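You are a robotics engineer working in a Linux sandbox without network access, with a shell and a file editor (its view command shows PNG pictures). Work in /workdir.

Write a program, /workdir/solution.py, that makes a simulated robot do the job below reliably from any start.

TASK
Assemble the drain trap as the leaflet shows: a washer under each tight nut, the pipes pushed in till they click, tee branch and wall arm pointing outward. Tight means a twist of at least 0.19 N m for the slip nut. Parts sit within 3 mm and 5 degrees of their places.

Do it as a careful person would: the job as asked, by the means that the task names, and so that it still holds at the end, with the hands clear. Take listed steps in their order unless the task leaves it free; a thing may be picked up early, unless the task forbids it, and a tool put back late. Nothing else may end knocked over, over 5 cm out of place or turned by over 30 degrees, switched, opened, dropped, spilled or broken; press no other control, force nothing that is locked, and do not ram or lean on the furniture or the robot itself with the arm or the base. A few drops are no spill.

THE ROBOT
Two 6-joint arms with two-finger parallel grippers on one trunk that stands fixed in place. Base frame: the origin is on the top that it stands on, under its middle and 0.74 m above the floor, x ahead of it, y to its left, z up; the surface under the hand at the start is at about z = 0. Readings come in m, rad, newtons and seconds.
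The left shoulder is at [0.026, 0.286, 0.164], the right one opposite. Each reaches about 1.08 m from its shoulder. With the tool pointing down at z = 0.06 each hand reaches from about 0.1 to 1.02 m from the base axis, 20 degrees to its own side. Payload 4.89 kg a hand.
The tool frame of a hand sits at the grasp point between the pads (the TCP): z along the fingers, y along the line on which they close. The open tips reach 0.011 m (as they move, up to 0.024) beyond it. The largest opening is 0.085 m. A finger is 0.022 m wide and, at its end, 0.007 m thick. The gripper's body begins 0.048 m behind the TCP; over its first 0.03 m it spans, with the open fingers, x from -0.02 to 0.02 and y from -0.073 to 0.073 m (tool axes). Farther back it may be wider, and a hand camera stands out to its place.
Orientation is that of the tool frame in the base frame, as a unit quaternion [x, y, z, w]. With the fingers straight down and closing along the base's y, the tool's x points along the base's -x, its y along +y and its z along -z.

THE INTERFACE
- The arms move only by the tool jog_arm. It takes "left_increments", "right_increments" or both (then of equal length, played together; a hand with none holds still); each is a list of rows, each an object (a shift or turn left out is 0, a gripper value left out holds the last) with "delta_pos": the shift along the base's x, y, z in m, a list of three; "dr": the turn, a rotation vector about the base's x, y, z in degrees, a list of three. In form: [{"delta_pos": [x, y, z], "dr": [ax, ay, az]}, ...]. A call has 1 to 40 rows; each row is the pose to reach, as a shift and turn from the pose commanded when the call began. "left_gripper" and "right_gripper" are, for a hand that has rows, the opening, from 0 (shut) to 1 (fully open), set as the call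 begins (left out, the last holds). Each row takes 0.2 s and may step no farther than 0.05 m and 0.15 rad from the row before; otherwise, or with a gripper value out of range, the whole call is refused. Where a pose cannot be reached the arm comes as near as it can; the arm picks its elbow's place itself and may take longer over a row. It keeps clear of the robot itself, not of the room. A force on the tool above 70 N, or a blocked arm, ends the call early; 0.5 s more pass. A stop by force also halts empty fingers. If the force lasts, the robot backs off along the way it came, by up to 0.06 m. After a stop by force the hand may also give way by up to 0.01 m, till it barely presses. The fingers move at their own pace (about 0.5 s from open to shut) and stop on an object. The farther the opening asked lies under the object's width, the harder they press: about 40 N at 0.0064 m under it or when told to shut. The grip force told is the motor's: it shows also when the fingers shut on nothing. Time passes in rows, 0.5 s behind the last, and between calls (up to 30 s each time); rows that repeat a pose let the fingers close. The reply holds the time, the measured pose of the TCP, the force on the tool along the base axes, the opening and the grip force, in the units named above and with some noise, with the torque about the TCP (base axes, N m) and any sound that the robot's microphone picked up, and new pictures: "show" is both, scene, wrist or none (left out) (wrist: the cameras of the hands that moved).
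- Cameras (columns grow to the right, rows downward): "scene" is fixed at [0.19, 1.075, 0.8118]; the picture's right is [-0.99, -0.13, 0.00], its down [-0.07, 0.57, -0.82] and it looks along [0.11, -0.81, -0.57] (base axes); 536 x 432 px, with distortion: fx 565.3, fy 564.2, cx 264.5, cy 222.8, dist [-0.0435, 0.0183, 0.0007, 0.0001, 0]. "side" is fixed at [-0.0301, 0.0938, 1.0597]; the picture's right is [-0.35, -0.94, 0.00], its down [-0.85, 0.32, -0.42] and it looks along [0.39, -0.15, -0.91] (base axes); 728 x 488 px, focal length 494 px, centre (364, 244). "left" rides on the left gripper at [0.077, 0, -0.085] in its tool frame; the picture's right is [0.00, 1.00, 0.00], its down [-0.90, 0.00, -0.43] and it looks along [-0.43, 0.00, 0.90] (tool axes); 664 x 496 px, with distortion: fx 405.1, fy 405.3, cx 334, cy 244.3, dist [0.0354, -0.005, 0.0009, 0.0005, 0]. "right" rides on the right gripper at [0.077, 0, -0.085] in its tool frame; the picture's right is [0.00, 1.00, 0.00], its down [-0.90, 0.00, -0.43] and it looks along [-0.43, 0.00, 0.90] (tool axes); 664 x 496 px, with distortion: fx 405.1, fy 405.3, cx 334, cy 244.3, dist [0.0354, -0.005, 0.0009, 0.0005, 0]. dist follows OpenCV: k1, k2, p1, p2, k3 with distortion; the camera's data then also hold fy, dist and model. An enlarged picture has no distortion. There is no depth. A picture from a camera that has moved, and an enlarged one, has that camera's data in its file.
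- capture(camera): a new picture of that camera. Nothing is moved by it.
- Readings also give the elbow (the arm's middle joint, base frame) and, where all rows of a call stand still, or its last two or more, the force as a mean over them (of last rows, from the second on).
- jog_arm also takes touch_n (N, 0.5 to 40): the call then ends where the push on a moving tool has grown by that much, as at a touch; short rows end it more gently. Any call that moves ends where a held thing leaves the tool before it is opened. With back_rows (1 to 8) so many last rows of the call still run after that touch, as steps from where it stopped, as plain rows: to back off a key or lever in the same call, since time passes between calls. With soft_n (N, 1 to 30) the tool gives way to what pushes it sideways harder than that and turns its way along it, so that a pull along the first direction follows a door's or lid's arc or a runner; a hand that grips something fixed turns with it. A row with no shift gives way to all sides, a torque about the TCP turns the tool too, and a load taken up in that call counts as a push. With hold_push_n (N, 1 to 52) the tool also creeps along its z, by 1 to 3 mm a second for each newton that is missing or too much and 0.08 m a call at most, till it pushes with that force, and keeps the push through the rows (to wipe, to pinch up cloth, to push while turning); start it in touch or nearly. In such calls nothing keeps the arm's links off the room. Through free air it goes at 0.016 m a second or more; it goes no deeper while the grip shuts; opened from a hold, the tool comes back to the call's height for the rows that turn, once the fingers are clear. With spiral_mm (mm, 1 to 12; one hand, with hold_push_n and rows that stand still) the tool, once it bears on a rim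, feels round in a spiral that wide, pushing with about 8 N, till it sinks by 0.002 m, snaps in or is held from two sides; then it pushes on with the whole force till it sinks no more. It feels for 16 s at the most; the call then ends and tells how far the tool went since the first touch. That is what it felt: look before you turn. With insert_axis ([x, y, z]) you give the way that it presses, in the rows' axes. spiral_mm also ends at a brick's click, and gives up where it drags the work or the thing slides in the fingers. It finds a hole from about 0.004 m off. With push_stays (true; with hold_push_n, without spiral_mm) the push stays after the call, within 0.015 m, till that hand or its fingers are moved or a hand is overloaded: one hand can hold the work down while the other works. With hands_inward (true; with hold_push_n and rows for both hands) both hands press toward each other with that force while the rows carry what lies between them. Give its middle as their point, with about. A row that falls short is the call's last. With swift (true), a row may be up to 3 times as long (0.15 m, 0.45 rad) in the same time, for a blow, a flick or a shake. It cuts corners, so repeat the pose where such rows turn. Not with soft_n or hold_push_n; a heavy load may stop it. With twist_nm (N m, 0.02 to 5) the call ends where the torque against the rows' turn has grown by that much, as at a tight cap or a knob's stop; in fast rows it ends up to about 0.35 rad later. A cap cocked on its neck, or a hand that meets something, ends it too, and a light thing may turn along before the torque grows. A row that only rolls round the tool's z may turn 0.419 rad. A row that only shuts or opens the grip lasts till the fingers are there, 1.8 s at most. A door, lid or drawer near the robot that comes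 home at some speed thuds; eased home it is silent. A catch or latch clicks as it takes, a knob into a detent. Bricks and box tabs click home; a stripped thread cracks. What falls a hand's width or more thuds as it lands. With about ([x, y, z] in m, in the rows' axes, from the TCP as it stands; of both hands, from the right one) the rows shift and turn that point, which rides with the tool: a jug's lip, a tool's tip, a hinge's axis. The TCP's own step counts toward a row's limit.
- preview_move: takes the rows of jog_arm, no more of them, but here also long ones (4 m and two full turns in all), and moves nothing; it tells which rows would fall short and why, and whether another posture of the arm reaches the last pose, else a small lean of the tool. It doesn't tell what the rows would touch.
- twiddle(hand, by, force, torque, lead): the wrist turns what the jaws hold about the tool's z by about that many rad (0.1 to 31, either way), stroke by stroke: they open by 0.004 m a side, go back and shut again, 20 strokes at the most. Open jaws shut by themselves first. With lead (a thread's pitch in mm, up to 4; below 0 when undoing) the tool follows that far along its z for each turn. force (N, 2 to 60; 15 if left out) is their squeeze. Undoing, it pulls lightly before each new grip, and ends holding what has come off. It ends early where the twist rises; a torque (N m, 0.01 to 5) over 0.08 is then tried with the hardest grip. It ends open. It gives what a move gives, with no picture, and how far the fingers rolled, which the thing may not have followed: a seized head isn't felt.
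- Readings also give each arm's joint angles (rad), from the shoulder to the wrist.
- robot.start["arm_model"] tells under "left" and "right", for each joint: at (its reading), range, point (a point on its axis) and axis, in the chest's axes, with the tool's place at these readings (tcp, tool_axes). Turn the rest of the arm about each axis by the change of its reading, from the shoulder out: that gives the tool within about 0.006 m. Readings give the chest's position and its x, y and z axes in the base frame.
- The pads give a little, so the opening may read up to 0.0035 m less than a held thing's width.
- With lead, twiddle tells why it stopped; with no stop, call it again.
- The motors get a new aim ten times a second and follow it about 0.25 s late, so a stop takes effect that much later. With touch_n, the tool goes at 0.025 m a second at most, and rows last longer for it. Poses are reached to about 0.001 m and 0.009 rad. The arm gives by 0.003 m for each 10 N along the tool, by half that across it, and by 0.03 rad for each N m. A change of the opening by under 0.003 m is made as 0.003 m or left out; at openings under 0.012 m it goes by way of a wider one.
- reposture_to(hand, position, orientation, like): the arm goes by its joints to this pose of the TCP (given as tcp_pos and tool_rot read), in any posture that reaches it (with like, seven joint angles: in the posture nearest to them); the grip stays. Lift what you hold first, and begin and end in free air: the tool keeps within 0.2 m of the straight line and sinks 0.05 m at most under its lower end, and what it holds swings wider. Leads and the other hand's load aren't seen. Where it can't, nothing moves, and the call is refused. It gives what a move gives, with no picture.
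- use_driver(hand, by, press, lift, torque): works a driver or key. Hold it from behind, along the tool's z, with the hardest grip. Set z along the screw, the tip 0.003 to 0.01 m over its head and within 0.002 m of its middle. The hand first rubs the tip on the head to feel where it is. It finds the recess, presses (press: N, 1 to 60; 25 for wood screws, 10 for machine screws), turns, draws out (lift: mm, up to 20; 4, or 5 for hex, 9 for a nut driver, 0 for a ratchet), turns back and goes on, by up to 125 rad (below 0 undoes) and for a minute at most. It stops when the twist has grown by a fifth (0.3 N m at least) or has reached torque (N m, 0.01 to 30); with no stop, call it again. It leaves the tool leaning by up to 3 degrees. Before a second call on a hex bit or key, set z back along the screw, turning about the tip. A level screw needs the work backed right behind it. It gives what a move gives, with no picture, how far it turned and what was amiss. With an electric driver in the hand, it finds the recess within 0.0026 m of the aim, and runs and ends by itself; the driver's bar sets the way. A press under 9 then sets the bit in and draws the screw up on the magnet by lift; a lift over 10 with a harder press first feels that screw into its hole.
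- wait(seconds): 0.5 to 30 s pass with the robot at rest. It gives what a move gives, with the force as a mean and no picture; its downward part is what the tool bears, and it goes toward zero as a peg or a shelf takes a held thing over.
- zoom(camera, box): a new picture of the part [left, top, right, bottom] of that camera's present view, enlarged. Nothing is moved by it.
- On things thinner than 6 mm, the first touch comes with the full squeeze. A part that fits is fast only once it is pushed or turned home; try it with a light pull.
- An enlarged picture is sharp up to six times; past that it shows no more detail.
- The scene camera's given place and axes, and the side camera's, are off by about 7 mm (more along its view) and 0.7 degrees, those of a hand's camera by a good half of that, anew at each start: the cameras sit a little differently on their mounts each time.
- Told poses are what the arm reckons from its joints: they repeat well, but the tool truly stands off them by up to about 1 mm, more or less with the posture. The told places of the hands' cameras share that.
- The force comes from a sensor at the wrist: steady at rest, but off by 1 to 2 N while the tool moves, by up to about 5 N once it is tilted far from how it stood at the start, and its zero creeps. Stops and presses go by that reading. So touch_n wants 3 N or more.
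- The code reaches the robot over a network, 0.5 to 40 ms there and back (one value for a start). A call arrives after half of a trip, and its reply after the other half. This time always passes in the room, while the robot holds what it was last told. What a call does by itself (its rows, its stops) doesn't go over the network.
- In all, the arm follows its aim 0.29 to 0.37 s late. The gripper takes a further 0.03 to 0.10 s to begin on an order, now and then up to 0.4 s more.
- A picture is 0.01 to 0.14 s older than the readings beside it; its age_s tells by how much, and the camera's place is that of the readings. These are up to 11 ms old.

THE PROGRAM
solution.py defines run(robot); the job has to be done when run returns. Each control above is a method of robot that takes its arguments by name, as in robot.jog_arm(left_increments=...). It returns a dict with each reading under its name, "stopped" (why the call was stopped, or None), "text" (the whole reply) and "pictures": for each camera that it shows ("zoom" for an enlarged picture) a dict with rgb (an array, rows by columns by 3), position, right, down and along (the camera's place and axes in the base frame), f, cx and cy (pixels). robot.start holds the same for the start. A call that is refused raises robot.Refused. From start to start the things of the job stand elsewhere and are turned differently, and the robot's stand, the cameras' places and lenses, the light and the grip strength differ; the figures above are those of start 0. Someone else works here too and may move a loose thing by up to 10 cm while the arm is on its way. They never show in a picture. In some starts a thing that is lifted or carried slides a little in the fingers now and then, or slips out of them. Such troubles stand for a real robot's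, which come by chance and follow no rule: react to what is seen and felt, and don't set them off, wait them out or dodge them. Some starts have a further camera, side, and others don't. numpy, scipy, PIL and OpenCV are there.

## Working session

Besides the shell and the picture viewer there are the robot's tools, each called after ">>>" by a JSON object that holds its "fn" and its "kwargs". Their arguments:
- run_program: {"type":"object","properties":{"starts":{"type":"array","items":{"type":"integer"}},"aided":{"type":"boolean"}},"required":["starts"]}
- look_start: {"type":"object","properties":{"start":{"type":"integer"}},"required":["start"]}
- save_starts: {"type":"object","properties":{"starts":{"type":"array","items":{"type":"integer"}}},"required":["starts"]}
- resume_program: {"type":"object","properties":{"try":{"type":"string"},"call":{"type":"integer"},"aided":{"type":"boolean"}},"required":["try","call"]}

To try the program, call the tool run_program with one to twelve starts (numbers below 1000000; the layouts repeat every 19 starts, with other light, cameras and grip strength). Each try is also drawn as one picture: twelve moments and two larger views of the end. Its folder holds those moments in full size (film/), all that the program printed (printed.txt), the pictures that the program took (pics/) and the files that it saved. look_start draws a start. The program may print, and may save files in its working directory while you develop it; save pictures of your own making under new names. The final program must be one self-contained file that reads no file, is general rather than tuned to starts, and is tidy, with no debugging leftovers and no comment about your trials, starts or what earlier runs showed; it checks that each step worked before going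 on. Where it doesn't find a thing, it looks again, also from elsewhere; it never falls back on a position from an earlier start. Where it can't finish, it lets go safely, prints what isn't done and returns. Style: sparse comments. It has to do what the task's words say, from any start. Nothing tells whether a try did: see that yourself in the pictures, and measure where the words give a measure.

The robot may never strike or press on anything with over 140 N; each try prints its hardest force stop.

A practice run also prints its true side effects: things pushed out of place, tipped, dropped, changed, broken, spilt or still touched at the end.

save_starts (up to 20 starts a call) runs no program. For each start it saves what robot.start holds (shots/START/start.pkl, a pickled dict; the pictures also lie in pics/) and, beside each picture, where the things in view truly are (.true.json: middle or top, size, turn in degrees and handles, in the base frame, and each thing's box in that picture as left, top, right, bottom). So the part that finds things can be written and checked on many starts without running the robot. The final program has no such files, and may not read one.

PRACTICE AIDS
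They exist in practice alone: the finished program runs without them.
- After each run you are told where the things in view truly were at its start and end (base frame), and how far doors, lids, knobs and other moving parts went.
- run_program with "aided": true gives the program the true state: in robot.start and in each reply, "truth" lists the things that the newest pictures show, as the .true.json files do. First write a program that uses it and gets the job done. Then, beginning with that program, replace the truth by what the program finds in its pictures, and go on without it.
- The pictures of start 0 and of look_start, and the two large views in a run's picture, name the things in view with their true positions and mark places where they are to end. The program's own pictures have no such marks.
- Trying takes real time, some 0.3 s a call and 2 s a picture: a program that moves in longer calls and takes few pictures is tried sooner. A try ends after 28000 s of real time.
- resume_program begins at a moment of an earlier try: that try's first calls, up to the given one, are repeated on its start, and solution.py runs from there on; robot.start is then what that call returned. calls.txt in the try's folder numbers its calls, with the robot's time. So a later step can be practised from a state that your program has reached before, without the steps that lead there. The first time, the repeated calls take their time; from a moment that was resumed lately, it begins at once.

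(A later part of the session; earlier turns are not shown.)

```bash
cd /workdir && ls && wc -l src/*.py && cat build.sh && cat src/a_core.py src/dev.py src/b_arm.py
```

```text
b_arm_old.py
base.py
build.sh
c_fit_old.py
cal0.npy
cal1.npy
cal12.npy
cal4.npy
cal9.npy
e1.py
e10.py
e11.py
e12.py
e13.py
e14.py
e15.py
e2.py
e3.py
e4.py
e5.py
e6.py
e7.py
e8.py
e9.py
jbase.py
kin.py
last.sh
lay.py
m1.png
m2.png
m3.png
mk.sh
mont.py
pics
runs
shots
sim.py
solution.py
src
src_v1
start0
t1.py
t10.py
t11.py
t2.py
t3.py
t4.py
t5.py
t6.py
t7.py
t8.py
t9.py
tools.py
x1.py
  133 src/a_core.py
  148 src/b_arm.py
  263 src/c_fit.py
   94 src/d_shapes.py
    4 src/dev.py
  128 src/e_find.py
  127 src/f_scene.py
  129 src/g_eyes.py
  408 src/h_job.py
 1434 total
cat src/a_core.py src/dev.py src/b_arm.py src/c_fit.py src/d_shapes.py src/e_find.py src/f_scene.py src/g_eyes.py src/h_job.py $1 > solution.py; python3 -c "import solution"
import numpy as np
import cv2
from scipy.optimize import least_squares
from scipy.spatial.transform import Rotation as Rot

MM = 0.001
UP = np.array([0.0, 0.0, 1.0])
DOWN = np.diag([-1.0, 1.0, -1.0])
CAM_AT = np.array([0.077, 0.0, -0.085])
CAM_TILT = np.radians(25.4)
CAM_AXES = np.array([[0, 1, 0], [-np.cos(CAM_TILT), 0, -np.sin(CAM_TILT)], [-np.sin(CAM_TILT), 0, np.cos(CAM_TILT)]]).T
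FULL_OPEN = 0.085
BENCH_X, BENCH_Y = (0.05, 0.52), (-0.62, 0.58)
MAST = (0.0, 0.0, 0.04, 1.2)
MAX_ROLL = 169.0


def rot(v):
    return cv2.Rodrigues(np.asarray(v, float))[0]


def rz(deg):
    return rot([0, 0, np.radians(deg)])


def heading(deg):
    return rz(deg)[:, 0]


def bearing(v):
    return float(np.degrees(np.arctan2(v[1], v[0])))


def wrap(deg):
    return (deg + 180.0) % 360.0 - 180.0


def unit(v):
    return v / np.linalg.norm(v)


def vec(x, y, z):
    return np.array([x, y, z], float)


def flat(v):
    return float(np.hypot(v[0], v[1]))


def tip_reach(width):
    """How far the fingertips stand beyond the TCP at this opening."""
    return float(np.interp(width, [0.02, 0.038, 0.044, 0.052, 0.07, 0.085], [0.0243, 0.0232, 0.0222, 0.0208, 0.0165, 0.011]))


class Pose:
    """A tool pose: pointing down, turned by yaw (degrees, unwrapped), then leant about the base's x and y (degrees)."""

    def __init__(self, p, yaw=0.0, lean=(0.0, 0.0)):
        self.p = np.array(p, float)
        self.yaw = float(yaw)
        self.lean = np.array(lean, float)
        self.R = rot(np.radians([*self.lean, 0.0])) @ rz(self.yaw) @ DOWN

    @staticmethod
    def of(p, R, near_yaw):
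        axis = np.cross(-UP, R[:, 2])
        size = np.linalg.norm(axis)
        lean = axis * (np.arctan2(size, -R[2, 2]) / size if size > 1e-9 else 1.0)
        yaw = bearing((rot(-lean) @ R @ DOWN)[:, 0])
        return Pose(p, near_yaw + wrap(yaw - near_yaw), np.degrees(lean[:2]))

    def moved(self, d):
        return Pose(self.p + d, self.yaw, self.lean)

    def at(self, z):
        return Pose([self.p[0], self.p[1], z], self.yaw, self.lean)

    def toward(self, other, t):
        return Pose(self.p + t * (other.p - self.p), self.yaw + t * (other.yaw - self.yaw),
                    self.lean + t * (other.lean - self.lean))

    def turn_to(self, other):
        return np.radians(abs(other.yaw - self.yaw) + np.linalg.norm(other.lean - self.lean))

    def world(self, local):
        return self.p + np.asarray(local) @ self.R.T

    def local(self, world):
        return (np.asarray(world) - self.p) @ self.R


def looking_at(target, yaw, dist, pitch=25.0):
    """The tool pose that has the target in the middle of the hand's picture; at pitch 25 the view is straight down."""
    pose = Pose(target, yaw, pitch * rz(yaw)[:2, 1])
    return pose.moved(-pose.R @ (CAM_AT + dist * CAM_AXES[:, 2]))


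class Picture:
    def __init__(self, data, mount, fingers):
        self.fingers = fingers
        self.rgb = np.asarray(data['rgb'])
        self.h, self.w = self.rgb.shape[:2]
        self.f = np.array([data['f'], data.get('fy', data['f'])], float)
        self.c = np.array([data['cx'], data['cy']], float)
        self.dist = np.array(data['dist'], float) if 'dist' in data else None
        self.told_p = np.array(data['position'], float)
        u, _, vt = np.linalg.svd(np.array([data['right'], data['down'], data['along']], float).T)
        self.told_R = u @ vt
        self.correct(mount)
        self.channels = None

    def correct(self, mount):
        self.p = self.told_p + self.told_R @ mount[:3]
        self.R = self.told_R @ rot(mount[3:])

    def project(self, points):
        d = (np.asarray(points) - self.p) @ self.R
        n = d[..., :2] / np.maximum(d[..., 2:], 1e-3)
        if self.dist is not None:
            k1, k2, p1, p2, k3 = self.dist
            x, y = np.clip(n[..., 0], -1.6, 1.6), np.clip(n[..., 1], -1.6, 1.6)
            r2 = x * x + y * y
            k = 1 + r2 * (k1 + r2 * (k2 + r2 * k3))
            n = np.stack([x * k + 2 * p1 * x * y + p2 * (r2 + 2 * x * x),
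                          y * k + p1 * (r2 + 2 * y * y) + 2 * p2 * x * y], -1)
        return n * self.f + self.c

    def scale(self, point):
        return self.f[0] / max((np.asarray(point) - self.p) @ self.R[:, 2], 1e-3)

    def inside(self, uv, margin=2):
        return ((uv[..., 0] >= margin) & (uv[..., 0] < self.w - margin)
                & (uv[..., 1] >= margin) & (uv[..., 1] < self.h - margin))
import time  #DEV
np.set_printoptions(suppress=True, linewidth=200, precision=1)  #DEV
def note(*a): print(*a, flush=True)  #DEV
def show(t): return '%s y%.1f ' % (t.p * 1e3, t.yaw) + ('l%s' % t.lean if hasattr(t, 'lean') else 't%.1f s%.2f' % (t.tilt, getattr(t, 'share', 0)))  #DEV


class Trouble(Exception):
    """A step did not work out; it may be tried again."""


class Missing(Trouble):
    def __init__(self, kind, place=None):
        super().__init__(f'the {kind.name} is not to be found')
        self.kind, self.place = kind, place


class Shifted(Trouble):
    def __init__(self):
        super().__init__('the trap is not where it was')


class Arm:
    def __init__(self, robot, name):
        self.robot, self.name = robot, name
        self.side = 1.0 if name == 'left' else -1.0
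        self.mount, self.clicks = np.zeros(6), 0
        self.lens = robot.start['pictures'][name]
        self.shoulder = np.add(robot.start['arm_model'][name]['point'][0], robot.start['chest position'])
        self.read(robot.start)
        self.resume()

    def read(self, reply):
        n = self.name
        joints = reply[n + '_joint angles']
        self.pose = Pose.of(reply[n + '_tcp_pos'], Rot.from_quat(reply[n + '_tool_rot']).as_matrix(),
                            self.side * np.degrees(joints[6] - joints[0]))
        self.force = np.array(reply.get(n + '_mean force', reply[n + '_wrist_force']))
        self.torque = np.array(reply[n + '_torque'])
        self.width = reply[n + '_grip_width']
        self.stopped = reply.get('stopped')
        self.clicks += 'snap' in str(reply.get('heard'))
        self.reply = reply  #DEV
        if reply.get('heard') or self.stopped and 'as was asked' not in self.stopped and 'twist at' not in self.stopped: note('  ! t%.0f' % reply['clock'], reply.get('heard'), '|', (self.stopped or '')[:130], show(self.pose))  #DEV

    def resume(self):
        """Rows count from the commanded pose, which after a stop is known only by the readings."""
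        self.aim, self.readings = self.pose, 1

    def rows(self, poses):
        rows, last = [], np.zeros(3)
        for pose in poses:
            turn = Rot.from_matrix(pose.R @ self.aim.R.T).as_rotvec(degrees=True)
            if np.linalg.norm(turn - last) > 180:
                turn -= 360 * unit(turn)
            rows.append({'delta_pos': (pose.p - self.aim.p).tolist(), 'dr': turn.tolist()})
            last = turn
        return {self.name + '_increments': rows}

    def call(self, control, **arguments):
        try:
            return getattr(self.robot, control)(**arguments)
        except self.robot.Refused as refusal:
            raise Trouble(f'the robot refused a call: {refusal}')

    def jog(self, poses, opening=None, **options):
        if opening is not None:
            options[self.name + '_gripper'] = float(np.clip(opening / FULL_OPEN, 0, 1))
        self.read(self.call('jog_arm', **self.rows(poses), **options))
        self.aim = poses[-1]
        if np.linalg.norm(self.pose.p - self.aim.p) > 0.025 or self.pose.turn_to(self.aim) > 0.15:
            self.stopped = self.stopped or 'out of reach'
        if self.stopped or 'hold_push_n' in options:
            self.resume()

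    def twiddle(self, by, lead):
        self.read(self.call('twiddle', hand=self.name, by=by, force=15, torque=0.3, lead=lead))
        self.resume()
        note(' twiddle', show(self.pose), self.reply.get('fingers rolled'), self.reply.get('strokes'))  #DEV
        return 'twist' in str(self.stopped)

    def steps(self, way, step, turn):
        poses, last = [], self.aim
        for pose in way:
            n = int(np.ceil(max(np.linalg.norm(pose.p - last.p) / step, last.turn_to(pose) / turn, 1e-3)))
            poses += [last.toward(pose, (i + 1) / n) for i in range(n)]
            last = pose
        return poses

    def move(self, *way, step=0.03, turn=0.13, opening=None, **options):
        poses = self.steps(way, step, turn) + [way[-1]] * 2
        n = 40 if self.aim.turn_to(way[-1]) < 2.6 else 20
        for i in range(0, len(poses), n):
            self.jog(poses[i:i + n], opening, **options)
            if self.stopped:
                return False
        return True

    def go(self, *way, **options):
        """Moves through free air to the end of the way."""
        for _ in range(3):
            if not self.move(*way, **options):
                raise Trouble('the arm was stopped on its way')
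            off = np.linalg.norm(self.pose.p - self.aim.p)
            if off < 1.5 * MM and self.pose.turn_to(self.aim) < 0.02:
                self.readings = min(self.readings + 1, 5)
                self.aim = self.aim.toward(self.pose, 1 / self.readings)
                return
            self.resume()
            way = way[-1:]
        if off > 3 * MM:
            raise Trouble('the arm fell short of its goal')

    def shift(self, d, **options):
        return self.move(self.aim.moved(d), **options)

    def grip(self, opening):
        self.jog([self.aim] * 5, opening)

    def can(self, *way):
        text = self.call('preview_move', **self.rows(self.steps(way, 1.0, 1.5)))['text']
        self.why = text  #DEV
        return 'fall short' not in text

    def links(self, pose):
        """The wrist's middle and the forearm's two ends at this pose, the wrist's roll (degrees) and the stretch."""
        z = pose.R[:, 2]
        wrist = pose.p - 0.242 * z
        azimuth = bearing(wrist - self.shoulder) + self.side * np.degrees(np.arcsin(min(0.134 / flat(wrist - self.shoulder), 1)))
        across = heading(azimuth + 90)
        link = unit(np.cross(z, across))
        roll = pose.yaw - azimuth
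        roll += wrap(np.degrees(np.arctan2(-link @ pose.R[:, 1], -link @ pose.R[:, 0])) - roll)
        end = wrist - 0.1 * link + self.side * 0.134 * across
        stretch = np.linalg.norm(end - self.shoulder)
        along = (end - self.shoulder) / stretch
        c = np.clip((0.425 ** 2 + stretch ** 2 - 0.392 ** 2) / (2 * 0.425 * stretch), -1, 1)
        elbow = self.shoulder + 0.425 * (c * along + np.sqrt(1 - c * c) * np.cross(along, across))
        return wrist, end, elbow, roll, stretch

    def shot(self, data):
        return Picture(data, self.mount, Fingers(self.pose, self.width))

    def picture(self):
        return self.shot(self.robot.capture(camera=self.name)['pictures'][self.name])

    def zoom(self, centre, radius):
        R = self.pose.R @ CAM_AXES
        view = self.shot(dict(self.lens, position=self.pose.world(CAM_AT), right=R[:, 0], down=R[:, 1], along=R[:, 2]))
        half = np.clip(radius * view.scale(centre), view.h / 12, view.h / 2) * np.array([view.w / view.h, 1.0])
        uv = np.clip(view.project(centre), half, [view.w, view.h] - half)
        box = [int(round(v)) for v in (*(uv - half), *(uv + half))]
        return self.shot(self.robot.zoom(camera=self.name, box=box)['pictures']['zoom'])
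```

```bash
cd /workdir && cat src/c_fit.py src/d_shapes.py
```

```text
def sample(image, uv):
    uv = np.asarray(uv, np.float32)
    rows = uv.reshape(-1, uv.shape[-2], 2)
    out = cv2.remap(image, rows[..., 0].copy(), rows[..., 1].copy(), cv2.INTER_LINEAR, borderMode=cv2.BORDER_REPLICATE)
    return out.reshape(uv.shape[:-1] + image.shape[2:])


def channels(pic):
    """Logarithm of brightness, redness and yellowness; shade changes only the first."""
    if pic.channels is None:
        rgb = cv2.GaussianBlur(pic.rgb.astype(np.float32), (0, 0), 1.0)
        r, g, b = (np.log(rgb[..., i] + 12.0) for i in range(3))
        pic.channels = np.dstack([np.log(rgb.mean(2) + 12.0), r - g, g - b])
    return pic.channels


def strength(change, polarity):
    """How well a change of the channels fits an edge; a polarity of zeros takes any change."""
    polarity = polarity.reshape(polarity.shape[:1] + (1,) * (change.ndim - 2) + (3,))
    return np.where(polarity.any(-1), np.sum(change * polarity, -1), np.linalg.norm(change, axis=-1) - 0.01)


def frame_of(axis):
    axis = unit(np.asarray(axis, float))
    side = unit(np.cross([0.0, 1.0, 0.0] if abs(axis[1]) < 0.9 else [1.0, 0.0, 0.0], axis))
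    return np.stack([side, np.cross(axis, side), axis], 1)


ANY, LIGHTER, REDDER, WARMER = np.zeros(3), vec(1, 0, 0), vec(0, 1, 0), vec(0, 0.7, 0.7)
RAY = np.concatenate([np.arange(1.2, 12, 1.2), np.arange(12, 170, 2.8)]) * MM


class Shape:
    """Edges and bulk of a thing in its own frame, given in mm. A polarity is the change of colour going outward."""

    def __init__(self):
        self.blocks, self.tubes = [], []

    def add(self, points, tangents, out, radius, polarity, outline=0):
        n = len(points)
        self.blocks.append((points * MM, tangents, out, np.full(n, radius * MM), np.tile(polarity, (n, 1)),
                            np.full(n, outline), np.full(n, len(self.blocks))))
        (self.points, self.tangents, self.out, self.radius, self.polarity, self.outline,
         self.block) = map(np.concatenate, zip(*self.blocks))
        self.size = float(np.linalg.norm(self.points, axis=1).max())
        return self

    def rim(self, radius, height, polarity=ANY, outline=0, origin=(0, 0, 0), axis=UP, n=60):
        """With outline +1 or -1, only the arc counts whose outward side faces toward or away from the camera."""
        F = frame_of(axis)
        a = (np.arange(n)[:, None] + 0.5) * 2 * np.pi / n
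        out = np.cos(a) * F[:, 0] + np.sin(a) * F[:, 1]
        return self.add(origin + height * F[:, 2] + radius * out, np.cross(F[:, 2], out), out, 0, polarity, outline)

    def flanks(self, line, radius):
        """The two outlines of a pipe that runs along the line."""
        tangents = np.gradient(line, axis=0)
        tangents /= np.linalg.norm(tangents, axis=1, keepdims=True)
        for sign in (1, -1):
            self.add(line, sign * tangents, tangents, radius, ANY)
        return self

    def line(self, start, end, out, polarity, outline, n=16):
        points = np.linspace(start, end, 2 * n + 1)[1::2]
        along = unit(np.subtract(end, start))
        return self.add(points, np.tile(along, (n, 1)), np.tile(out, (n, 1)), 0, polarity, outline)

    def bulk(self, inner, outer, start, end):
        start, end = np.array(start) * MM, np.array(end) * MM
        self.tubes.append((start, unit(end - start), np.linalg.norm(end - start), inner * MM, outer * MM))
        return self

    def pipe(self, radius, start, end, n=16):
        return self.flanks(np.linspace(start, end, 2 * n + 1)[1::2], radius).bulk(0, radius, start, end)


class Thing:
    def __init__(self, shape, p, R=np.eye(3)):
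        self.shape, self.p, self.R = shape, np.array(p, float), R

    @property
    def kind(self):
        return self.shape.kind

    @property
    def axis(self):
        return self.R[:, 2]

    @property
    def yaw(self):
        return bearing(self.R[:, 0])

    @property
    def tilt(self):
        return float(np.degrees(np.arccos(np.clip(self.R[2, 2], -1, 1))))

    def world(self, local):
        return self.p + np.asarray(local) @ self.R.T

    def local(self, world):
        return (np.asarray(world) - self.p) @ self.R

    def on(self, frame):
        return Thing(self.shape, frame.world(self.p), frame.R @ self.R)

    def within(self, frame):
        return Thing(self.shape, frame.local(self.p), frame.R.T @ self.R)

    def changed(self, x):
        return Thing(self.shape, self.p + x[:3], rot(x[3:]) @ self.R)

    def edges(self, eye):
        s = self.shape
        points, tangents, out = self.world(s.points), s.tangents @ self.R.T, s.out @ self.R.T
        round_ = s.radius > 0
        if round_.any():
            t, r = tangents[round_], s.radius[round_, None]
            to = eye - points[round_]
            to -= t * np.sum(to * t, 1, keepdims=True)
            far = np.maximum(np.linalg.norm(to, axis=1, keepdims=True), 1.01 * r)
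            out[round_] = to * r / far ** 2 + np.cross(t, to / far) * np.sqrt(1 - (r / far) ** 2)
            points[round_] += r * out[round_]
        return points, tangents, out

    def hides(self, eye, points):
        to = eye - points
        rays = points[:, None] + RAY[:, None] * (to / np.linalg.norm(to, axis=1, keepdims=True))[:, None]
        local = (rays - self.p) @ self.R
        hidden = np.zeros(len(points), bool)
        for start, axis, length, inner, outer in self.shape.tubes:
            h = (local - start) @ axis
            r2 = np.sum((local - start) ** 2, -1) - h * h
            hidden |= ((h > 0) & (h < length) & (r2 >= inner * (inner + 0.8 * MM)) & (r2 < (outer - 0.4 * MM) ** 2)).any(1)
        return hidden


class Fingers:
    def __init__(self, pose, width):
        self.pose, self.width = pose, width

    def hides(self, eye, points):
        eye, points = self.pose.local(eye), self.pose.local(points)
        way = np.where(np.abs(points - eye) < 1e-9, 1e-9, points - eye)
        tip, y = tip_reach(self.width) + 1.5 * MM, self.width / 2 - 1.5 * MM
        hidden = np.zeros(len(points), bool)
        for low, high in (((-0.0125, y, -0.06), (0.0125, y + 0.011, tip)),
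                          ((-0.0125, y, -0.06), (0.0125, y + 0.022, tip - 0.018)),
                          ((-0.02, y - 0.005, -0.08), (0.02, y + 0.036, tip - 0.045))):
            for side in ([1, 1, 1], [1, -1, 1]):
                a, b = (np.multiply(low, side) - eye) / way, (np.multiply(high, side) - eye) / way
                enter, leave = np.minimum(a, b).max(1), np.maximum(a, b).min(1)
                hidden |= (enter < leave) & (enter < 1)
        return hidden


class Sight:
    """The edges of a thing as one picture shows them."""

    def __init__(self, pic, thing, others=()):
        self.pic, self.thing = pic, thing
        points, tangents, out = thing.edges(pic.p)
        use = thing.shape.outline * np.sum((pic.p - points) * out, 1) >= 0
        for body in (thing, *others):
            use &= ~body.hides(pic.p, points)
        self.due = int(use.sum())
        self.use = use & pic.inside(pic.project(points), 4) & ~pic.fingers.hides(pic.p, points)
        self.points, self.polarity = points[self.use], thing.shape.polarity[self.use]
        self.uv = pic.project(self.points)
        self.along = pic.project(self.points + 1e-4 * tangents[self.use]) - self.uv
        self.along /= np.linalg.norm(self.along, axis=1, keepdims=True) + 1e-12
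        normal = self.along[:, ::-1] * [1, -1]
        self.normal = normal * np.sign(np.sum(normal * (pic.project(self.points + 1e-4 * out[self.use]) - self.uv), 1))[:, None]
        self.scale = pic.scale(thing.p)

    def scores(self, shifts, blur):
        """How well the edges match under each of the small shifts (m)."""
        if not len(self.uv):
            return np.zeros(len(shifts))
        image = channels(self.pic)
        gap = max(1.0, blur * self.scale)
        if gap > 1.5:
            image = cv2.GaussianBlur(image, (0, 0), 0.7 * gap)
        J = np.stack([self.pic.project(self.points + d) - self.uv for d in np.eye(3) * MM], 1) / MM
        uv = self.uv[:, None] + np.einsum('sk,nkj->nsj', shifts, J)
        change = sample(image, uv + gap * self.normal[:, None]) - sample(image, uv - gap * self.normal[:, None])
        value = strength(change, self.polarity)
        return np.mean(np.sign(value) * np.sqrt(np.minimum(np.abs(value), 0.2)) * self.pic.inside(uv), 0)

    def match(self, reach):
        """Finds, for each point, the best edge in the picture within reach (m)."""
        self.found, self.weight = self.uv, np.zeros(len(self.uv))
        if not len(self.uv):
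            return self
        span = max(2.0, reach * self.scale)
        s = np.arange(-np.ceil(span) - 1.5, np.ceil(span) + 1.6, 0.5)
        lines = self.uv[:, None] + s[None, :, None] * self.normal[:, None]
        profile = np.mean([sample(channels(self.pic), lines + t * self.along[:, None]) for t in (-3, -1.5, 0, 1.5, 3)], 0)
        slope = strength(profile[:, 4:] - profile[:, :-4], self.polarity)
        s = s[2:-2]
        peak = (slope[:, 1:-1] >= slope[:, :-2]) & (slope[:, 1:-1] > slope[:, 2:])
        merit = np.where(peak, np.sqrt(np.clip(slope[:, 1:-1], 0, 0.25)), 0) * np.exp(-0.5 * (s[1:-1] / span) ** 2)
        i, k = np.arange(len(merit)), merit.argmax(1) + 1
        a, b, c = slope[i, k - 1], slope[i, k], slope[i, k + 1]
        offset = s[k] + 0.25 * (a - c) / np.minimum(a - 2 * b + c, -1e-9)
        self.found = self.uv + np.clip(offset, -span, span)[:, None] * self.normal
        self.weight = np.clip((b - 0.012) / 0.06, 0, 1) * (merit.max(1) > 0)
        return self

    def misses(self, thing):
        uv = self.pic.project(thing.edges(self.pic.p)[0][self.use])
        return np.sum((uv - self.found) * self.normal, 1) / self.scale


class Fit:
    """Fits the n numbers of model(x), which yields (picture, thing, things in the way), to the edges in the pictures.
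    The numbers are scaled so that 1 is a likely size."""

    def __init__(self, model, n, reaches=(1.2, 0.8, 0.5, 0.4, 0.4), x=None):
        x = np.zeros(n) if x is None else np.array(x, float)
        for reach in np.array(reaches) * MM:
            sights = [Sight(*seen).match(reach) for seen in model(x)]
            weight = np.concatenate([s.weight for s in sights])

            def misses(v):
                return np.concatenate([s.misses(seen[1]) for s, seen in zip(sights, model(v))])

            r0 = misses(x)
            J = np.stack([(misses(x + d) - r0) / 1e-3 for d in np.eye(n) * 1e-3], 1)
            step = np.zeros(n)
            for soft in max(reach, 1.5 / min(s.scale for s in sights)) * np.array([1, 0.5, 0.3, 0.25, 0.25]):
                w = weight / (1 + ((r0 + J @ step) / soft) ** 2) ** 2 / (0.5 * MM) ** 2
                step = -np.linalg.solve(J.T @ (w[:, None] * J) + np.eye(n), J.T @ (w * r0) + x)
            x = x + step
        self.x, self.sights = x, sights
        self.miss = misses(x)
        limit = np.concatenate([np.full(len(s.uv), max(0.25 * MM, 0.7 / s.scale)) for s in sights])
        self.good = (weight > 0.1) & (np.abs(self.miss) < limit)
        self.share = self.good.sum() / max(len(weight), 0.6 * sum(s.due for s in sights), 1)


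def locate(pics, thing, others=(), span=(6, 6, 0), turn=(0, 0, 0), axes=np.eye(3)):
    """The thing, sought within span (mm) and turn (degrees) of where it is thought to be, and the share of its edges seen."""
    span = np.array(span, float) * MM
    spread = np.concatenate([np.maximum(span, 0.02 * MM), np.radians(np.maximum(turn, 0.01))])
    start = thing
    for reach in (span, np.minimum(span, span.max() / 6)):
        step = max(reach.max() / 9, 0.25 * MM)
        grid = [np.arange(-(r // d), r // d + 1) * d for r, d in zip(reach, (step, step, max(2 * step, reach[2] / 2.01)))]
        shifts = np.stack(np.meshgrid(*grid), -1).reshape(-1, 3) @ axes.T
        best = sum(Sight(pic, start, others).scores(shifts, 0.6 * step) for pic in pics).argmax()
        start = Thing(thing.shape, start.p + shifts[best], thing.R)

    def placed(x):
        return thing.changed(((x * spread).reshape(2, 3) @ axes.T).ravel())

    first = np.concatenate([(start.p - thing.p) @ axes, np.zeros(3)]) / spread
    wide = (4.0, 2.0) if max(turn) > 2 and thing.shape.size > 0.04 else ()
    fit = Fit(lambda x: [(pic, placed(x), others) for pic in pics], 6, wide + (1.2, 0.8, 0.5, 0.4, 0.4), first)
    found = placed(fit.x)
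    found.share, found.fit = fit.share, fit
    return found


def socket(shape, x=0, z=0):
    at = vec(x, 0, z)
    shape.rim(25.05, 0, origin=at).rim(22.8, 0, origin=at).rim(19.45, -2.7, LIGHTER, origin=at)
    return shape.bulk(22.8, 25, at, at - 3 * UP).bulk(0, 25, at - 3.3 * UP, at - 23.5 * UP)


def washer(shape, x=0, z=0, shown=9):
    at = vec(x, 0, z)
    shape.rim(22.1, 0, -REDDER, -1, at).rim(19.47, -0.5, REDDER, 1, at).rim(19.72, -9, REDDER, -1, at)
    return shape.rim(22.15, -shown, -REDDER, 1, at).bulk(19.6, 22.0, at, at - 9 * UP)


def nut(shape, x=0, z=0):
    at = vec(x, 0, z)
    shape.rim(20.85, 0, origin=at).rim(19.8, -1, origin=at).rim(27.8, -0.3, origin=at).rim(27.8, -20, outline=1, origin=at, n=30)
    return shape.bulk(20.3, 27.5, at, at - 3.5 * UP).bulk(25.5, 27.8, at - UP, at - 20 * UP)


def spigot(shape, top, length, free):
    """The plain lower end of a pipe; unless free, it stands in a holder."""
    shape.pipe(19.1, (0, 0, top), (0, 0, -length + (0 if free else 36)), 12)
    return shape.rim(19.0, -length, outline=1, n=80) if free else shape


def tee(free):
    shape, at, x = socket(Shape()), vec(0, 0, -46.5), vec(1, 0, 0)
    shape.rim(25, -23.7, outline=1, n=30).pipe(22.55, (0, 0, -23.7), (0, 0, -66.5), 8).rim(22.55, -66.5, outline=1, n=30)
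    shape.pipe(21.5, at + 32 * x, at + 52 * x).bulk(0, 19, at, at + 32 * x)
    return spigot(shape.rim(21.5, 32, origin=at, axis=x).rim(21.5, 52, origin=at, axis=x), -66.5, 110, free)


def wall_arm(free):
    a = np.radians(np.linspace(0, 90, 21))[:, None]
    bend = 35 * np.hstack([1 - np.cos(a), 0 * a, np.sin(a) - 1])
    shape = Shape().flanks(bend, 19.1).pipe(19.1, (35, 0, 0), (135, 0, 0), 8 if free else 30)
    if not free:
        shape.rim(19.1, 135, axis=vec(1, 0, 0))
    for i in range(0, 20, 4):
        shape.bulk(0, 19, bend[i], bend[i + 4])
    return spigot(shape, -35, 90, free)


def tailpiece(free):
    shape = Shape().rim(22.55, 0).rim(16.9, 0).bulk(0, 22.5, (0, 0, 0), (0, 0, -3))
    return spigot(shape, -3, 85, free)


def board(shape):
    for out, along, half, wide in ((vec(1, 0, 0), vec(0, 1, 0), 95, 75), (vec(0, 1, 0), vec(1, 0, 0), 75, 95)):
        for sign in (1, -1):
            for z, outline in ((-100, -1), (-118, 1)):
                middle = sign * half * out + z * UP
                shape.line(middle - 0.9 * wide * along, middle + 0.9 * wide * along, sign * out, -WARMER, outline)
    for x in (-46, 46):
        shape.bulk(0, 24, (x, 0, -23), (x, 0, -70))
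    return shape.bulk(0, 34, (-46, 0, -70), (46, 0, -70))


SOCKET = socket(Shape())
SEALED = washer(Shape(), z=6.3, shown=6.3).rim(25.05, 0).bulk(0, 25, (0, 0, -3.3), (0, 0, -23.5))
NUTTED = nut(Shape(), z=9)
BOARD = board(Shape())
BARE_TRAP = socket(socket(Shape(), -46), 46)
TRAY_FLOOR, BOARD_TOP, TRAP_TOP, NUT_TIGHT = 0.004, 0.018, 0.118, 0.009
ANY_GRIP = [(offset, 0) for offset in range(0, 360, 15)]


class Kind:
    """A kind of part, in mm. Its frame has z up its axis and x along its branch; length runs from there to its lower end.
    The fingers reach down it by bite. It meets mouth on its socket, sinks in by travel and rests at that height over it.
    Columns (x, radius, top) enclose it; grips are the hand's yaws on it, with their costs."""

    def __init__(self, name, count, shapes, length, width, bite, mouth, travel, rest, columns, grips=ANY_GRIP, pitches=(0,)):
        self.name, self.count, self.mouth, self.grips, self.pitches = name, count, mouth, grips, pitches
        self.length, self.width, self.bite, self.travel, self.rest = np.array([length, width, bite, travel, rest]) * MM
        self.opening = self.width + 0.014
        self.columns = np.array(columns) * MM
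        self.keyed = len(columns) > 1
        self.seated_shape, self.free_shape = shapes
        self.shape = self.seated_shape if length > 50 else self.free_shape
        self.seated_shape.kind = self.free_shape.kind = self


PITCHES = (0, 8, 16, 24, 32, -8, -16)
WASHER = Kind('washer', 3, (washer(Shape(), shown=6.3), washer(Shape())), 9, 44.2, 5.4, SOCKET, 3, 6.2, [(0, 22.5, 0)], pitches=PITCHES)
NUT = Kind('slip nut', 3, [nut(Shape())] * 2, 20, 56, 14, SEALED, 11, 15, [(0, 29, 0)], pitches=PITCHES)
TEE = Kind('tee', 1, (tee(False), tee(True)), 110, 48.5, 22, NUTTED, 33, 86, [(0, 25, 0), (36, 24, -25)],
           [(180 + s * offset, cost) for s in (1, -1) for offset, cost in ((45, 0), (75, 0.5), (105, 1.5), (135, 3))], (0, 8))
WALL_ARM = Kind('wall arm', 1, (wall_arm(False), wall_arm(True)), 90, 38.1, 38, NUTTED, 33, 66,
                [(x, 21, 19) for x in range(0, 126, 25)], [(0, 0), (180, 30)], (0, 8, -8))
TAILPIECE = Kind('tailpiece', 1, (tailpiece(False), tailpiece(True)), 85, 45, 16, NUTTED, 33, 61, [(0, 23, 0)], pitches=(0, 8, 16))
KINDS = (WASHER, NUT, WALL_ARM, TEE, TAILPIECE)
```

```bash
cd /workdir && cat src/e_find.py src/f_scene.py
```

```text
class Plan:
    """A picture redrawn as seen from above, true to scale at height z."""

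    def __init__(self, pic, z, cell=1.0 * MM):
        self.z, self.cell = z, cell
        xs, ys = np.arange(*BENCH_X, cell), np.arange(*BENCH_Y, cell)
        uv = pic.project(np.stack([*np.meshgrid(xs, ys, indexing='ij'), np.full((len(xs), len(ys)), z)], -1))
        self.seen = pic.inside(uv)
        image = channels(pic)
        if cell * pic.scale(pic.p + (pic.p[2] - z) * pic.R[:, 2]) > 1.5:
            image = cv2.GaussianBlur(image, (0, 0), 0.5 * cell * pic.f[0] / (pic.p[2] - z))
        self.image = sample(image, uv)

    def peaks(self, score, floor, count, apart):
        score, found = np.where(self.seen, score, -1.0), []
        while len(found) < count and score.max() > floor:
            i, j = np.unravel_index(score.argmax(), score.shape)
            found.append((float(score[i, j]), vec(BENCH_X[0] + i * self.cell, BENCH_Y[0] + j * self.cell, self.z), (i, j)))
            k = int(apart / self.cell)
            score[max(i - k, 0):i + k + 1, max(j - k, 0):j + k + 1] = -1.0
        return found

    def offsets(self, reach):
        k = int(reach / self.cell)
        return np.mgrid[-k:k + 1, -k:k + 1] * self.cell

    def mean_over(self, image, weights):
        return cv2.filter2D(image.astype(np.float32), -1, weights.astype(np.float32), borderType=cv2.BORDER_CONSTANT)

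    def rings(self, radii):
        """How well edges run round each place at these radii."""
        gx, gy = (cv2.Sobel(self.image, cv2.CV_32F, *d) / 8 for d in ((0, 1), (1, 0)))
        size = np.sum(gx * gx + gy * gy, -1) + 0.02 ** 2
        cos2, sin2 = np.sum(gx * gx - gy * gy, -1) / size, np.sum(2 * gx * gy, -1) / size
        x, y = self.offsets(max(radii) + 3 * MM)
        band = sum(np.exp(-0.5 * ((np.hypot(x, y) - r) / (0.8 * MM)) ** 2) for r in radii)
        band, angle = band / band.sum(), 2 * np.arctan2(y, x)
        return self.mean_over(cos2 * self.seen, band * np.cos(angle)) + self.mean_over(sin2 * self.seen, band * np.sin(angle))

    def oblongs(self, image, length, width, margin, least=False):
        """For each place, the best contrast of an oblong there with its two flanks, and that oblong's heading."""
        x, y = self.offsets(np.hypot(length, width) / 2 + 1.5 * margin)
        scores, yaws = [], np.arange(0, 180, 5.0)
        for yaw in yaws:
            c, s = heading(yaw)[:2]
            u, v = np.abs(x * c + y * s) - length / 2, y * c - x * s
            if least:
                bands = [(u < 0) & (np.abs(sign * v - width / 2 - d * margin / 2) < margin / 2) for sign in (1, -1) for d in (-1, 1)]
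                a, b, c, d = (self.mean_over(image, band / band.sum()) for band in bands)
                scores.append(np.minimum(a - b, c - d))
            else:
                edge = np.maximum(u, np.abs(v) - width / 2)
                inner, outer = (edge < 0) & (edge > -margin), (edge > 0) & (edge < margin)
                scores.append(self.mean_over(image, inner / inner.sum() - outer / outer.sum()))
        return np.max(scores, 0), yaws[np.argmax(scores, 0)]


def tint(pic):
    """The colour of grey things in this picture."""
    image = channels(pic)[::4, ::4].reshape(-1, 3)
    return np.median(image[image[:, 0] > np.median(image[:, 0])], 0)


def guess_board(pics):
    guesses = []
    for pic in pics:
        plan = Plan(pic, TRAP_TOP - 0.1, 3 * MM)
        wood = np.clip((plan.image - tint(pic)) @ WARMER / 0.3, 0, 1) * plan.seen
        score, yaw = plan.oblongs(wood, 0.19, 0.15, 0.015)
        guesses += [(s, Thing(BOARD, p + 0.1 * UP, rz(yaw[at])), pic) for s, p, at in plan.peaks(score, 0.3, 1, 0.1)]
    return max(guesses, key=lambda g: g[0])[1:] if guesses else (None, None)


def guess_parts(pic, kind):
    z = TRAY_FLOOR + kind.length
    if kind is WALL_ARM:
        plan = Plan(pic, z, 2 * MM)
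        score, yaw = plan.oblongs(plan.image @ vec(1, 1, 0), 0.12, 0.038, 0.01, least=True)
        return [(p - 0.06 * heading(a), a) for _, p, at in plan.peaks(score, 0.1, 2, 0.04) for a in (yaw[at], yaw[at] + 180)]
    plan = Plan(pic, z)
    if kind is WASHER:
        r = np.hypot(*plan.offsets(0.032))
        ring, beside = np.abs(r - 0.021) < 0.0025, np.abs(np.abs(r - 0.021) - 0.008) < 0.002
        found = plan.peaks(plan.mean_over(plan.image[..., 1], ring / ring.sum() - beside / beside.sum()), 0.12, 5, 0.03)
    else:
        radii = {NUT: (0.02, 0.0278), TEE: (0.0195, 0.025), TAILPIECE: (0.017, 0.0225)}[kind]
        found = plan.peaks(plan.rings(radii), 0.33, 6, 0.02)
    return [(p, 0.0) for _, p, _ in found]


def best_heading(pics, thing):
    def score(yaw):
        return sum(Sight(pic, Thing(thing.shape, thing.p, rz(yaw))).scores(np.zeros((1, 3)), 1.5 * MM)[0] for pic in pics)
    return max(np.arange(0, 360, 6.0), key=score)


def showing(pics, p, count=2):
    """The pictures that show the place best."""
    ring = p + 0.025 * np.array([heading(a) for a in range(0, 360, 45)])

    def merit(pic):
        clear = pic.inside(pic.project(ring)) & ~pic.fingers.hides(pic.p, ring)
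        return clear.mean() + unit(pic.p - p)[2] if clear.mean() > 0.6 else 0
    return sorted((pic for pic in pics if merit(pic)), key=merit, reverse=True)[:count]


def find_parts(pics, kind, taken):
    """The parts of this kind that stand in the pictures, away from the taken places, the surest first."""
    tried, found = [], []
    for p, yaw in (guess for pic in pics for guess in guess_parts(pic, kind)):
        views = showing(pics, p)
        if not views or any(flat(p - q) < 0.035 for q in taken) or any(flat(p - q) < 0.004 and abs(wrap(yaw - a)) < 8 for q, a in tried):
            continue
        tried.append((p, yaw))
        part = Thing(kind.shape, p, rz(yaw))
        if kind is WALL_ARM:
            part = locate(views, part, span=(30, 6, 0), turn=(0, 0, 4), axes=part.R)
        part = locate(views, part, span=(5, 5, 3), turn=(0, 0, 4 * (kind is WALL_ARM)))
        if kind is TEE and part.share > 0.25:
            part = locate(views, Thing(kind.shape, part.p, rz(best_heading(views, part))), span=(2, 2, 2), turn=(0, 0, 6))
        found.append(part)
    kept = []
    for part in sorted(found, key=lambda part: -part.share):
        if all(flat(part.p - other.p) > 0.03 for other in kept):
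            kept.append(part)
    return kept


def hand_balls(opening):
    """The hand as balls (x, y, z, radius) in the tool frame."""
    tip, y = tip_reach(opening) / MM, opening / 2 / MM
    balls = [(0, 0, -90, 40), (0, 0, -125, 42), (0, 0, -160, 45), (0, 0, -200, 45), (0, 0, -242, 55),
             (77, 0, -97, 28), (50, 0, -118, 25)]
    for s in (1, -1):
        balls += [(x, s * (y + 4), tip - z, 4.5) for x in (-7, 0, 7) for z in (4.5, 13)]
        balls += [(0, s * (y + 11), tip - 29, 12), (0, s * (y + 15), tip - 55, 16), (0, s * (46 + 0.24 * y), -66, 19)]
    return np.array(balls) * MM


def clutter_height(x):
    """Beyond the work, the bench holds other people's things."""
    return np.clip((x - 0.37) * 1.6, 0, 0.28)


class Scene:
    """What stands on the bench and what the hand holds, and the ways that keep the hand clear of it."""

    def __init__(self, arm):
        self.arm = arm
        self.trap = None
        self.loose, self.fitted = [], []
        self.held = None

    def assembly(self):
        return [part.on(self.trap) for part in self.fitted]

    def part_at(self, seat, kind):
        return next((part for part in self.fitted if part.kind is kind and np.linalg.norm(part.p - seat.p - kind.rest * UP) < 0.02), None)

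    def floor(self, p):
        x, y, _ = np.abs(self.trap.local(p))
        return BOARD_TOP if x < 0.095 and y < 0.075 else TRAY_FLOOR

    def columns(self, but=None):
        """Everything in the way as upright columns (x, y, radius, top), except for what stands at one place."""
        columns = [(0.0, 0.0, 0.0, 0.0)]
        if self.trap:
            columns += [(*self.trap.world([x, 0, 0])[:2], 0.026, TRAP_TOP) for x in (-0.046, 0.046)]
            columns += [(*self.trap.world([x, 0, 0])[:2], 0.036, 0.085) for x in (-0.035, 0, 0.035)]
            columns += [(*self.trap.world([x, y, 0])[:2], 0.03, BOARD_TOP) for x in np.linspace(-0.07, 0.07, 5) for y in (-0.05, 0, 0.05)]
            for part in self.loose + self.assembly():
                if but is None or flat(part.p - but) > 0.012:
                    columns += [(*part.world([x, 0, 0])[:2], r, part.p[2] + top) for x, r, top in part.kind.columns]
        return np.array([c for c in columns if but is None or c[3] < 0.1 or flat(np.subtract(c[:2], but[:2])) > 0.012])

    def bodies(self, pose, opening):
        """The hand and its load as rounded discs: middles, radii of the discs, roundings."""
        balls = hand_balls(opening)
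        rows = np.column_stack([pose.world(balls[:, :3]), np.zeros(len(balls)), balls[:, 3]])
        if self.held:
            part = self.held.on(pose)
            lows = [(*part.world([x, 0, top - 2 * r if x else -part.kind.length]), r, 0) for x, r, top in part.kind.columns]
            rows = np.vstack([rows, lows])
        return rows[:, :3], rows[:, 3], rows[:, 4]

    def cost(self, pose, opening, but=None, room=12 * MM):
        """How awkward a pose is; infinite where it is out of reach or touches something."""
        wrist, end, elbow, roll, stretch = self.arm.links(pose)
        if abs(roll) > MAX_ROLL or not 0.15 < stretch < 0.805:
            return np.inf
        p, disc, round_ = self.bodies(pose, opening)
        forearm = np.vstack([np.linspace(end, elbow, 8), (end + wrist) / 2])
        p, disc, round_ = np.vstack([p, forearm]), np.append(disc, np.zeros(9)), np.append(round_, np.full(9, 0.06))
        columns = np.vstack([self.columns(but), MAST])
        beside = np.linalg.norm(p[:, None, :2] - columns[:, :2], axis=2) - columns[:, 2] - disc[:, None]
        above = p[:, 2:] - columns[:, 3]
        gap = (np.hypot(np.maximum(beside, 0), np.maximum(above, 0)) - round_[:, None]).min()
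        if gap < 1.5 * MM:
            return np.inf
        clutter = np.max(clutter_height(p[:, 0] + disc + 0.7 * round_) - (p[:, 2] - round_))
        return (6 * max(1 - gap / room, 0) ** 2 + (max(clutter, 0) / 0.015) ** 2 + (max(abs(roll) - 130, 0) / 30) ** 2
                + (max(0.18 - stretch, stretch - 0.76, 0) / 0.02) ** 2)

    def safe_height(self, pose, opening, margin=0.022):
        p, disc, round_ = self.bodies(pose, opening)
        columns = self.columns()
        near = np.linalg.norm(p[:, None, :2] - columns[:, :2], axis=2) < columns[:, 2] + (disc + round_ + margin)[:, None]
        floor = np.maximum(np.max(near * columns[:, 3], 1), TRAP_TOP) + margin
        floor = np.maximum(floor, clutter_height(p[:, 0] + disc + round_))
        return pose.p[2] + np.max(floor - (p[:, 2] - round_))

    def lifted(self, pose):
        return pose.at(max(pose.p[2], self.safe_height(pose, self.arm.width)))

    def routes(self, goal):
        """Ways up, across and down to the goal."""
        start = self.arm.aim
        ts = np.linspace(0, 1, int(np.clip(max(flat(goal.p - start.p) / 0.03, start.turn_to(goal) / 0.25) + 2, 2, 24)))
        for bow in ((0, 0, 0), (0.07, 0, 0.03)):
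            way = [start.toward(goal, t).moved(np.sin(np.pi * t) * np.array(bow)) for t in ts]
            z = np.array([self.lifted(pose).p[2] for pose in way])
            z = np.maximum.reduce([z, np.append(z[1:], 0), np.append(0, z[:-1])])
            z = np.minimum(np.maximum.accumulate(z), np.maximum.accumulate(z[::-1])[::-1])
            yield [pose.at(height) for pose, height in zip(way, z)] + [goal]

    def reach(self, options, opening=None):
        """Takes (cost, poses) options, goes to the first pose of the best one whose poses can all be reached, and returns it."""
        options = [option for option in options if option[0] < np.inf]
        costs = np.array([option[0] for option in options])
        wrists = np.array([self.arm.links(option[1][-1])[0] for option in options])
        for _ in range(min(len(options), 20)):
            i = int(costs.argmin())
            poses = options[i][1]
            for way in self.routes(poses[0]):
                if self.arm.can(*way, *poses[1:]):
                    self.arm.go(*way, opening=opening)
                    return options[i]
            note('  no', show(poses[-1]), 'cost %.1f' % costs[i], self.arm.why[:150].replace('\n', ' '))  #DEV
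            costs += 2 * np.exp(-np.sum((wrists - wrists[i]) ** 2, 1) / 0.03 ** 2)
            costs[i] = np.inf
        raise Trouble('the place is out of reach')

    def look(self, target, distance, pitch=25, yaws=None, spread=0.3):
        """Brings the hand's camera to bear on the target, from the first of the yaws if it can."""
        arm, options = self.arm, []
        yaws = arm.aim.yaw + np.array([0, -30, 30, -60, 60, -100, 100, -140, 140, -180, 180]) if yaws is None else yaws
        for i, yaw in enumerate(yaws):
            for change in (0, -10, 10, -25):
                poses = [looking_at(target, yaw, distance + more, pitch + change) for more in np.arange(0, 0.25, 0.02)]
                for pose in [pose for pose in poses if self.safe_height(pose, arm.width) <= pose.p[2]][:1]:
                    farther = np.linalg.norm(pose.p - poses[0].p)
                    options.append((spread * i + abs(change) / 10 + farther / 0.06 + self.cost(pose, arm.width), [pose]))
        self.reach(options)
```

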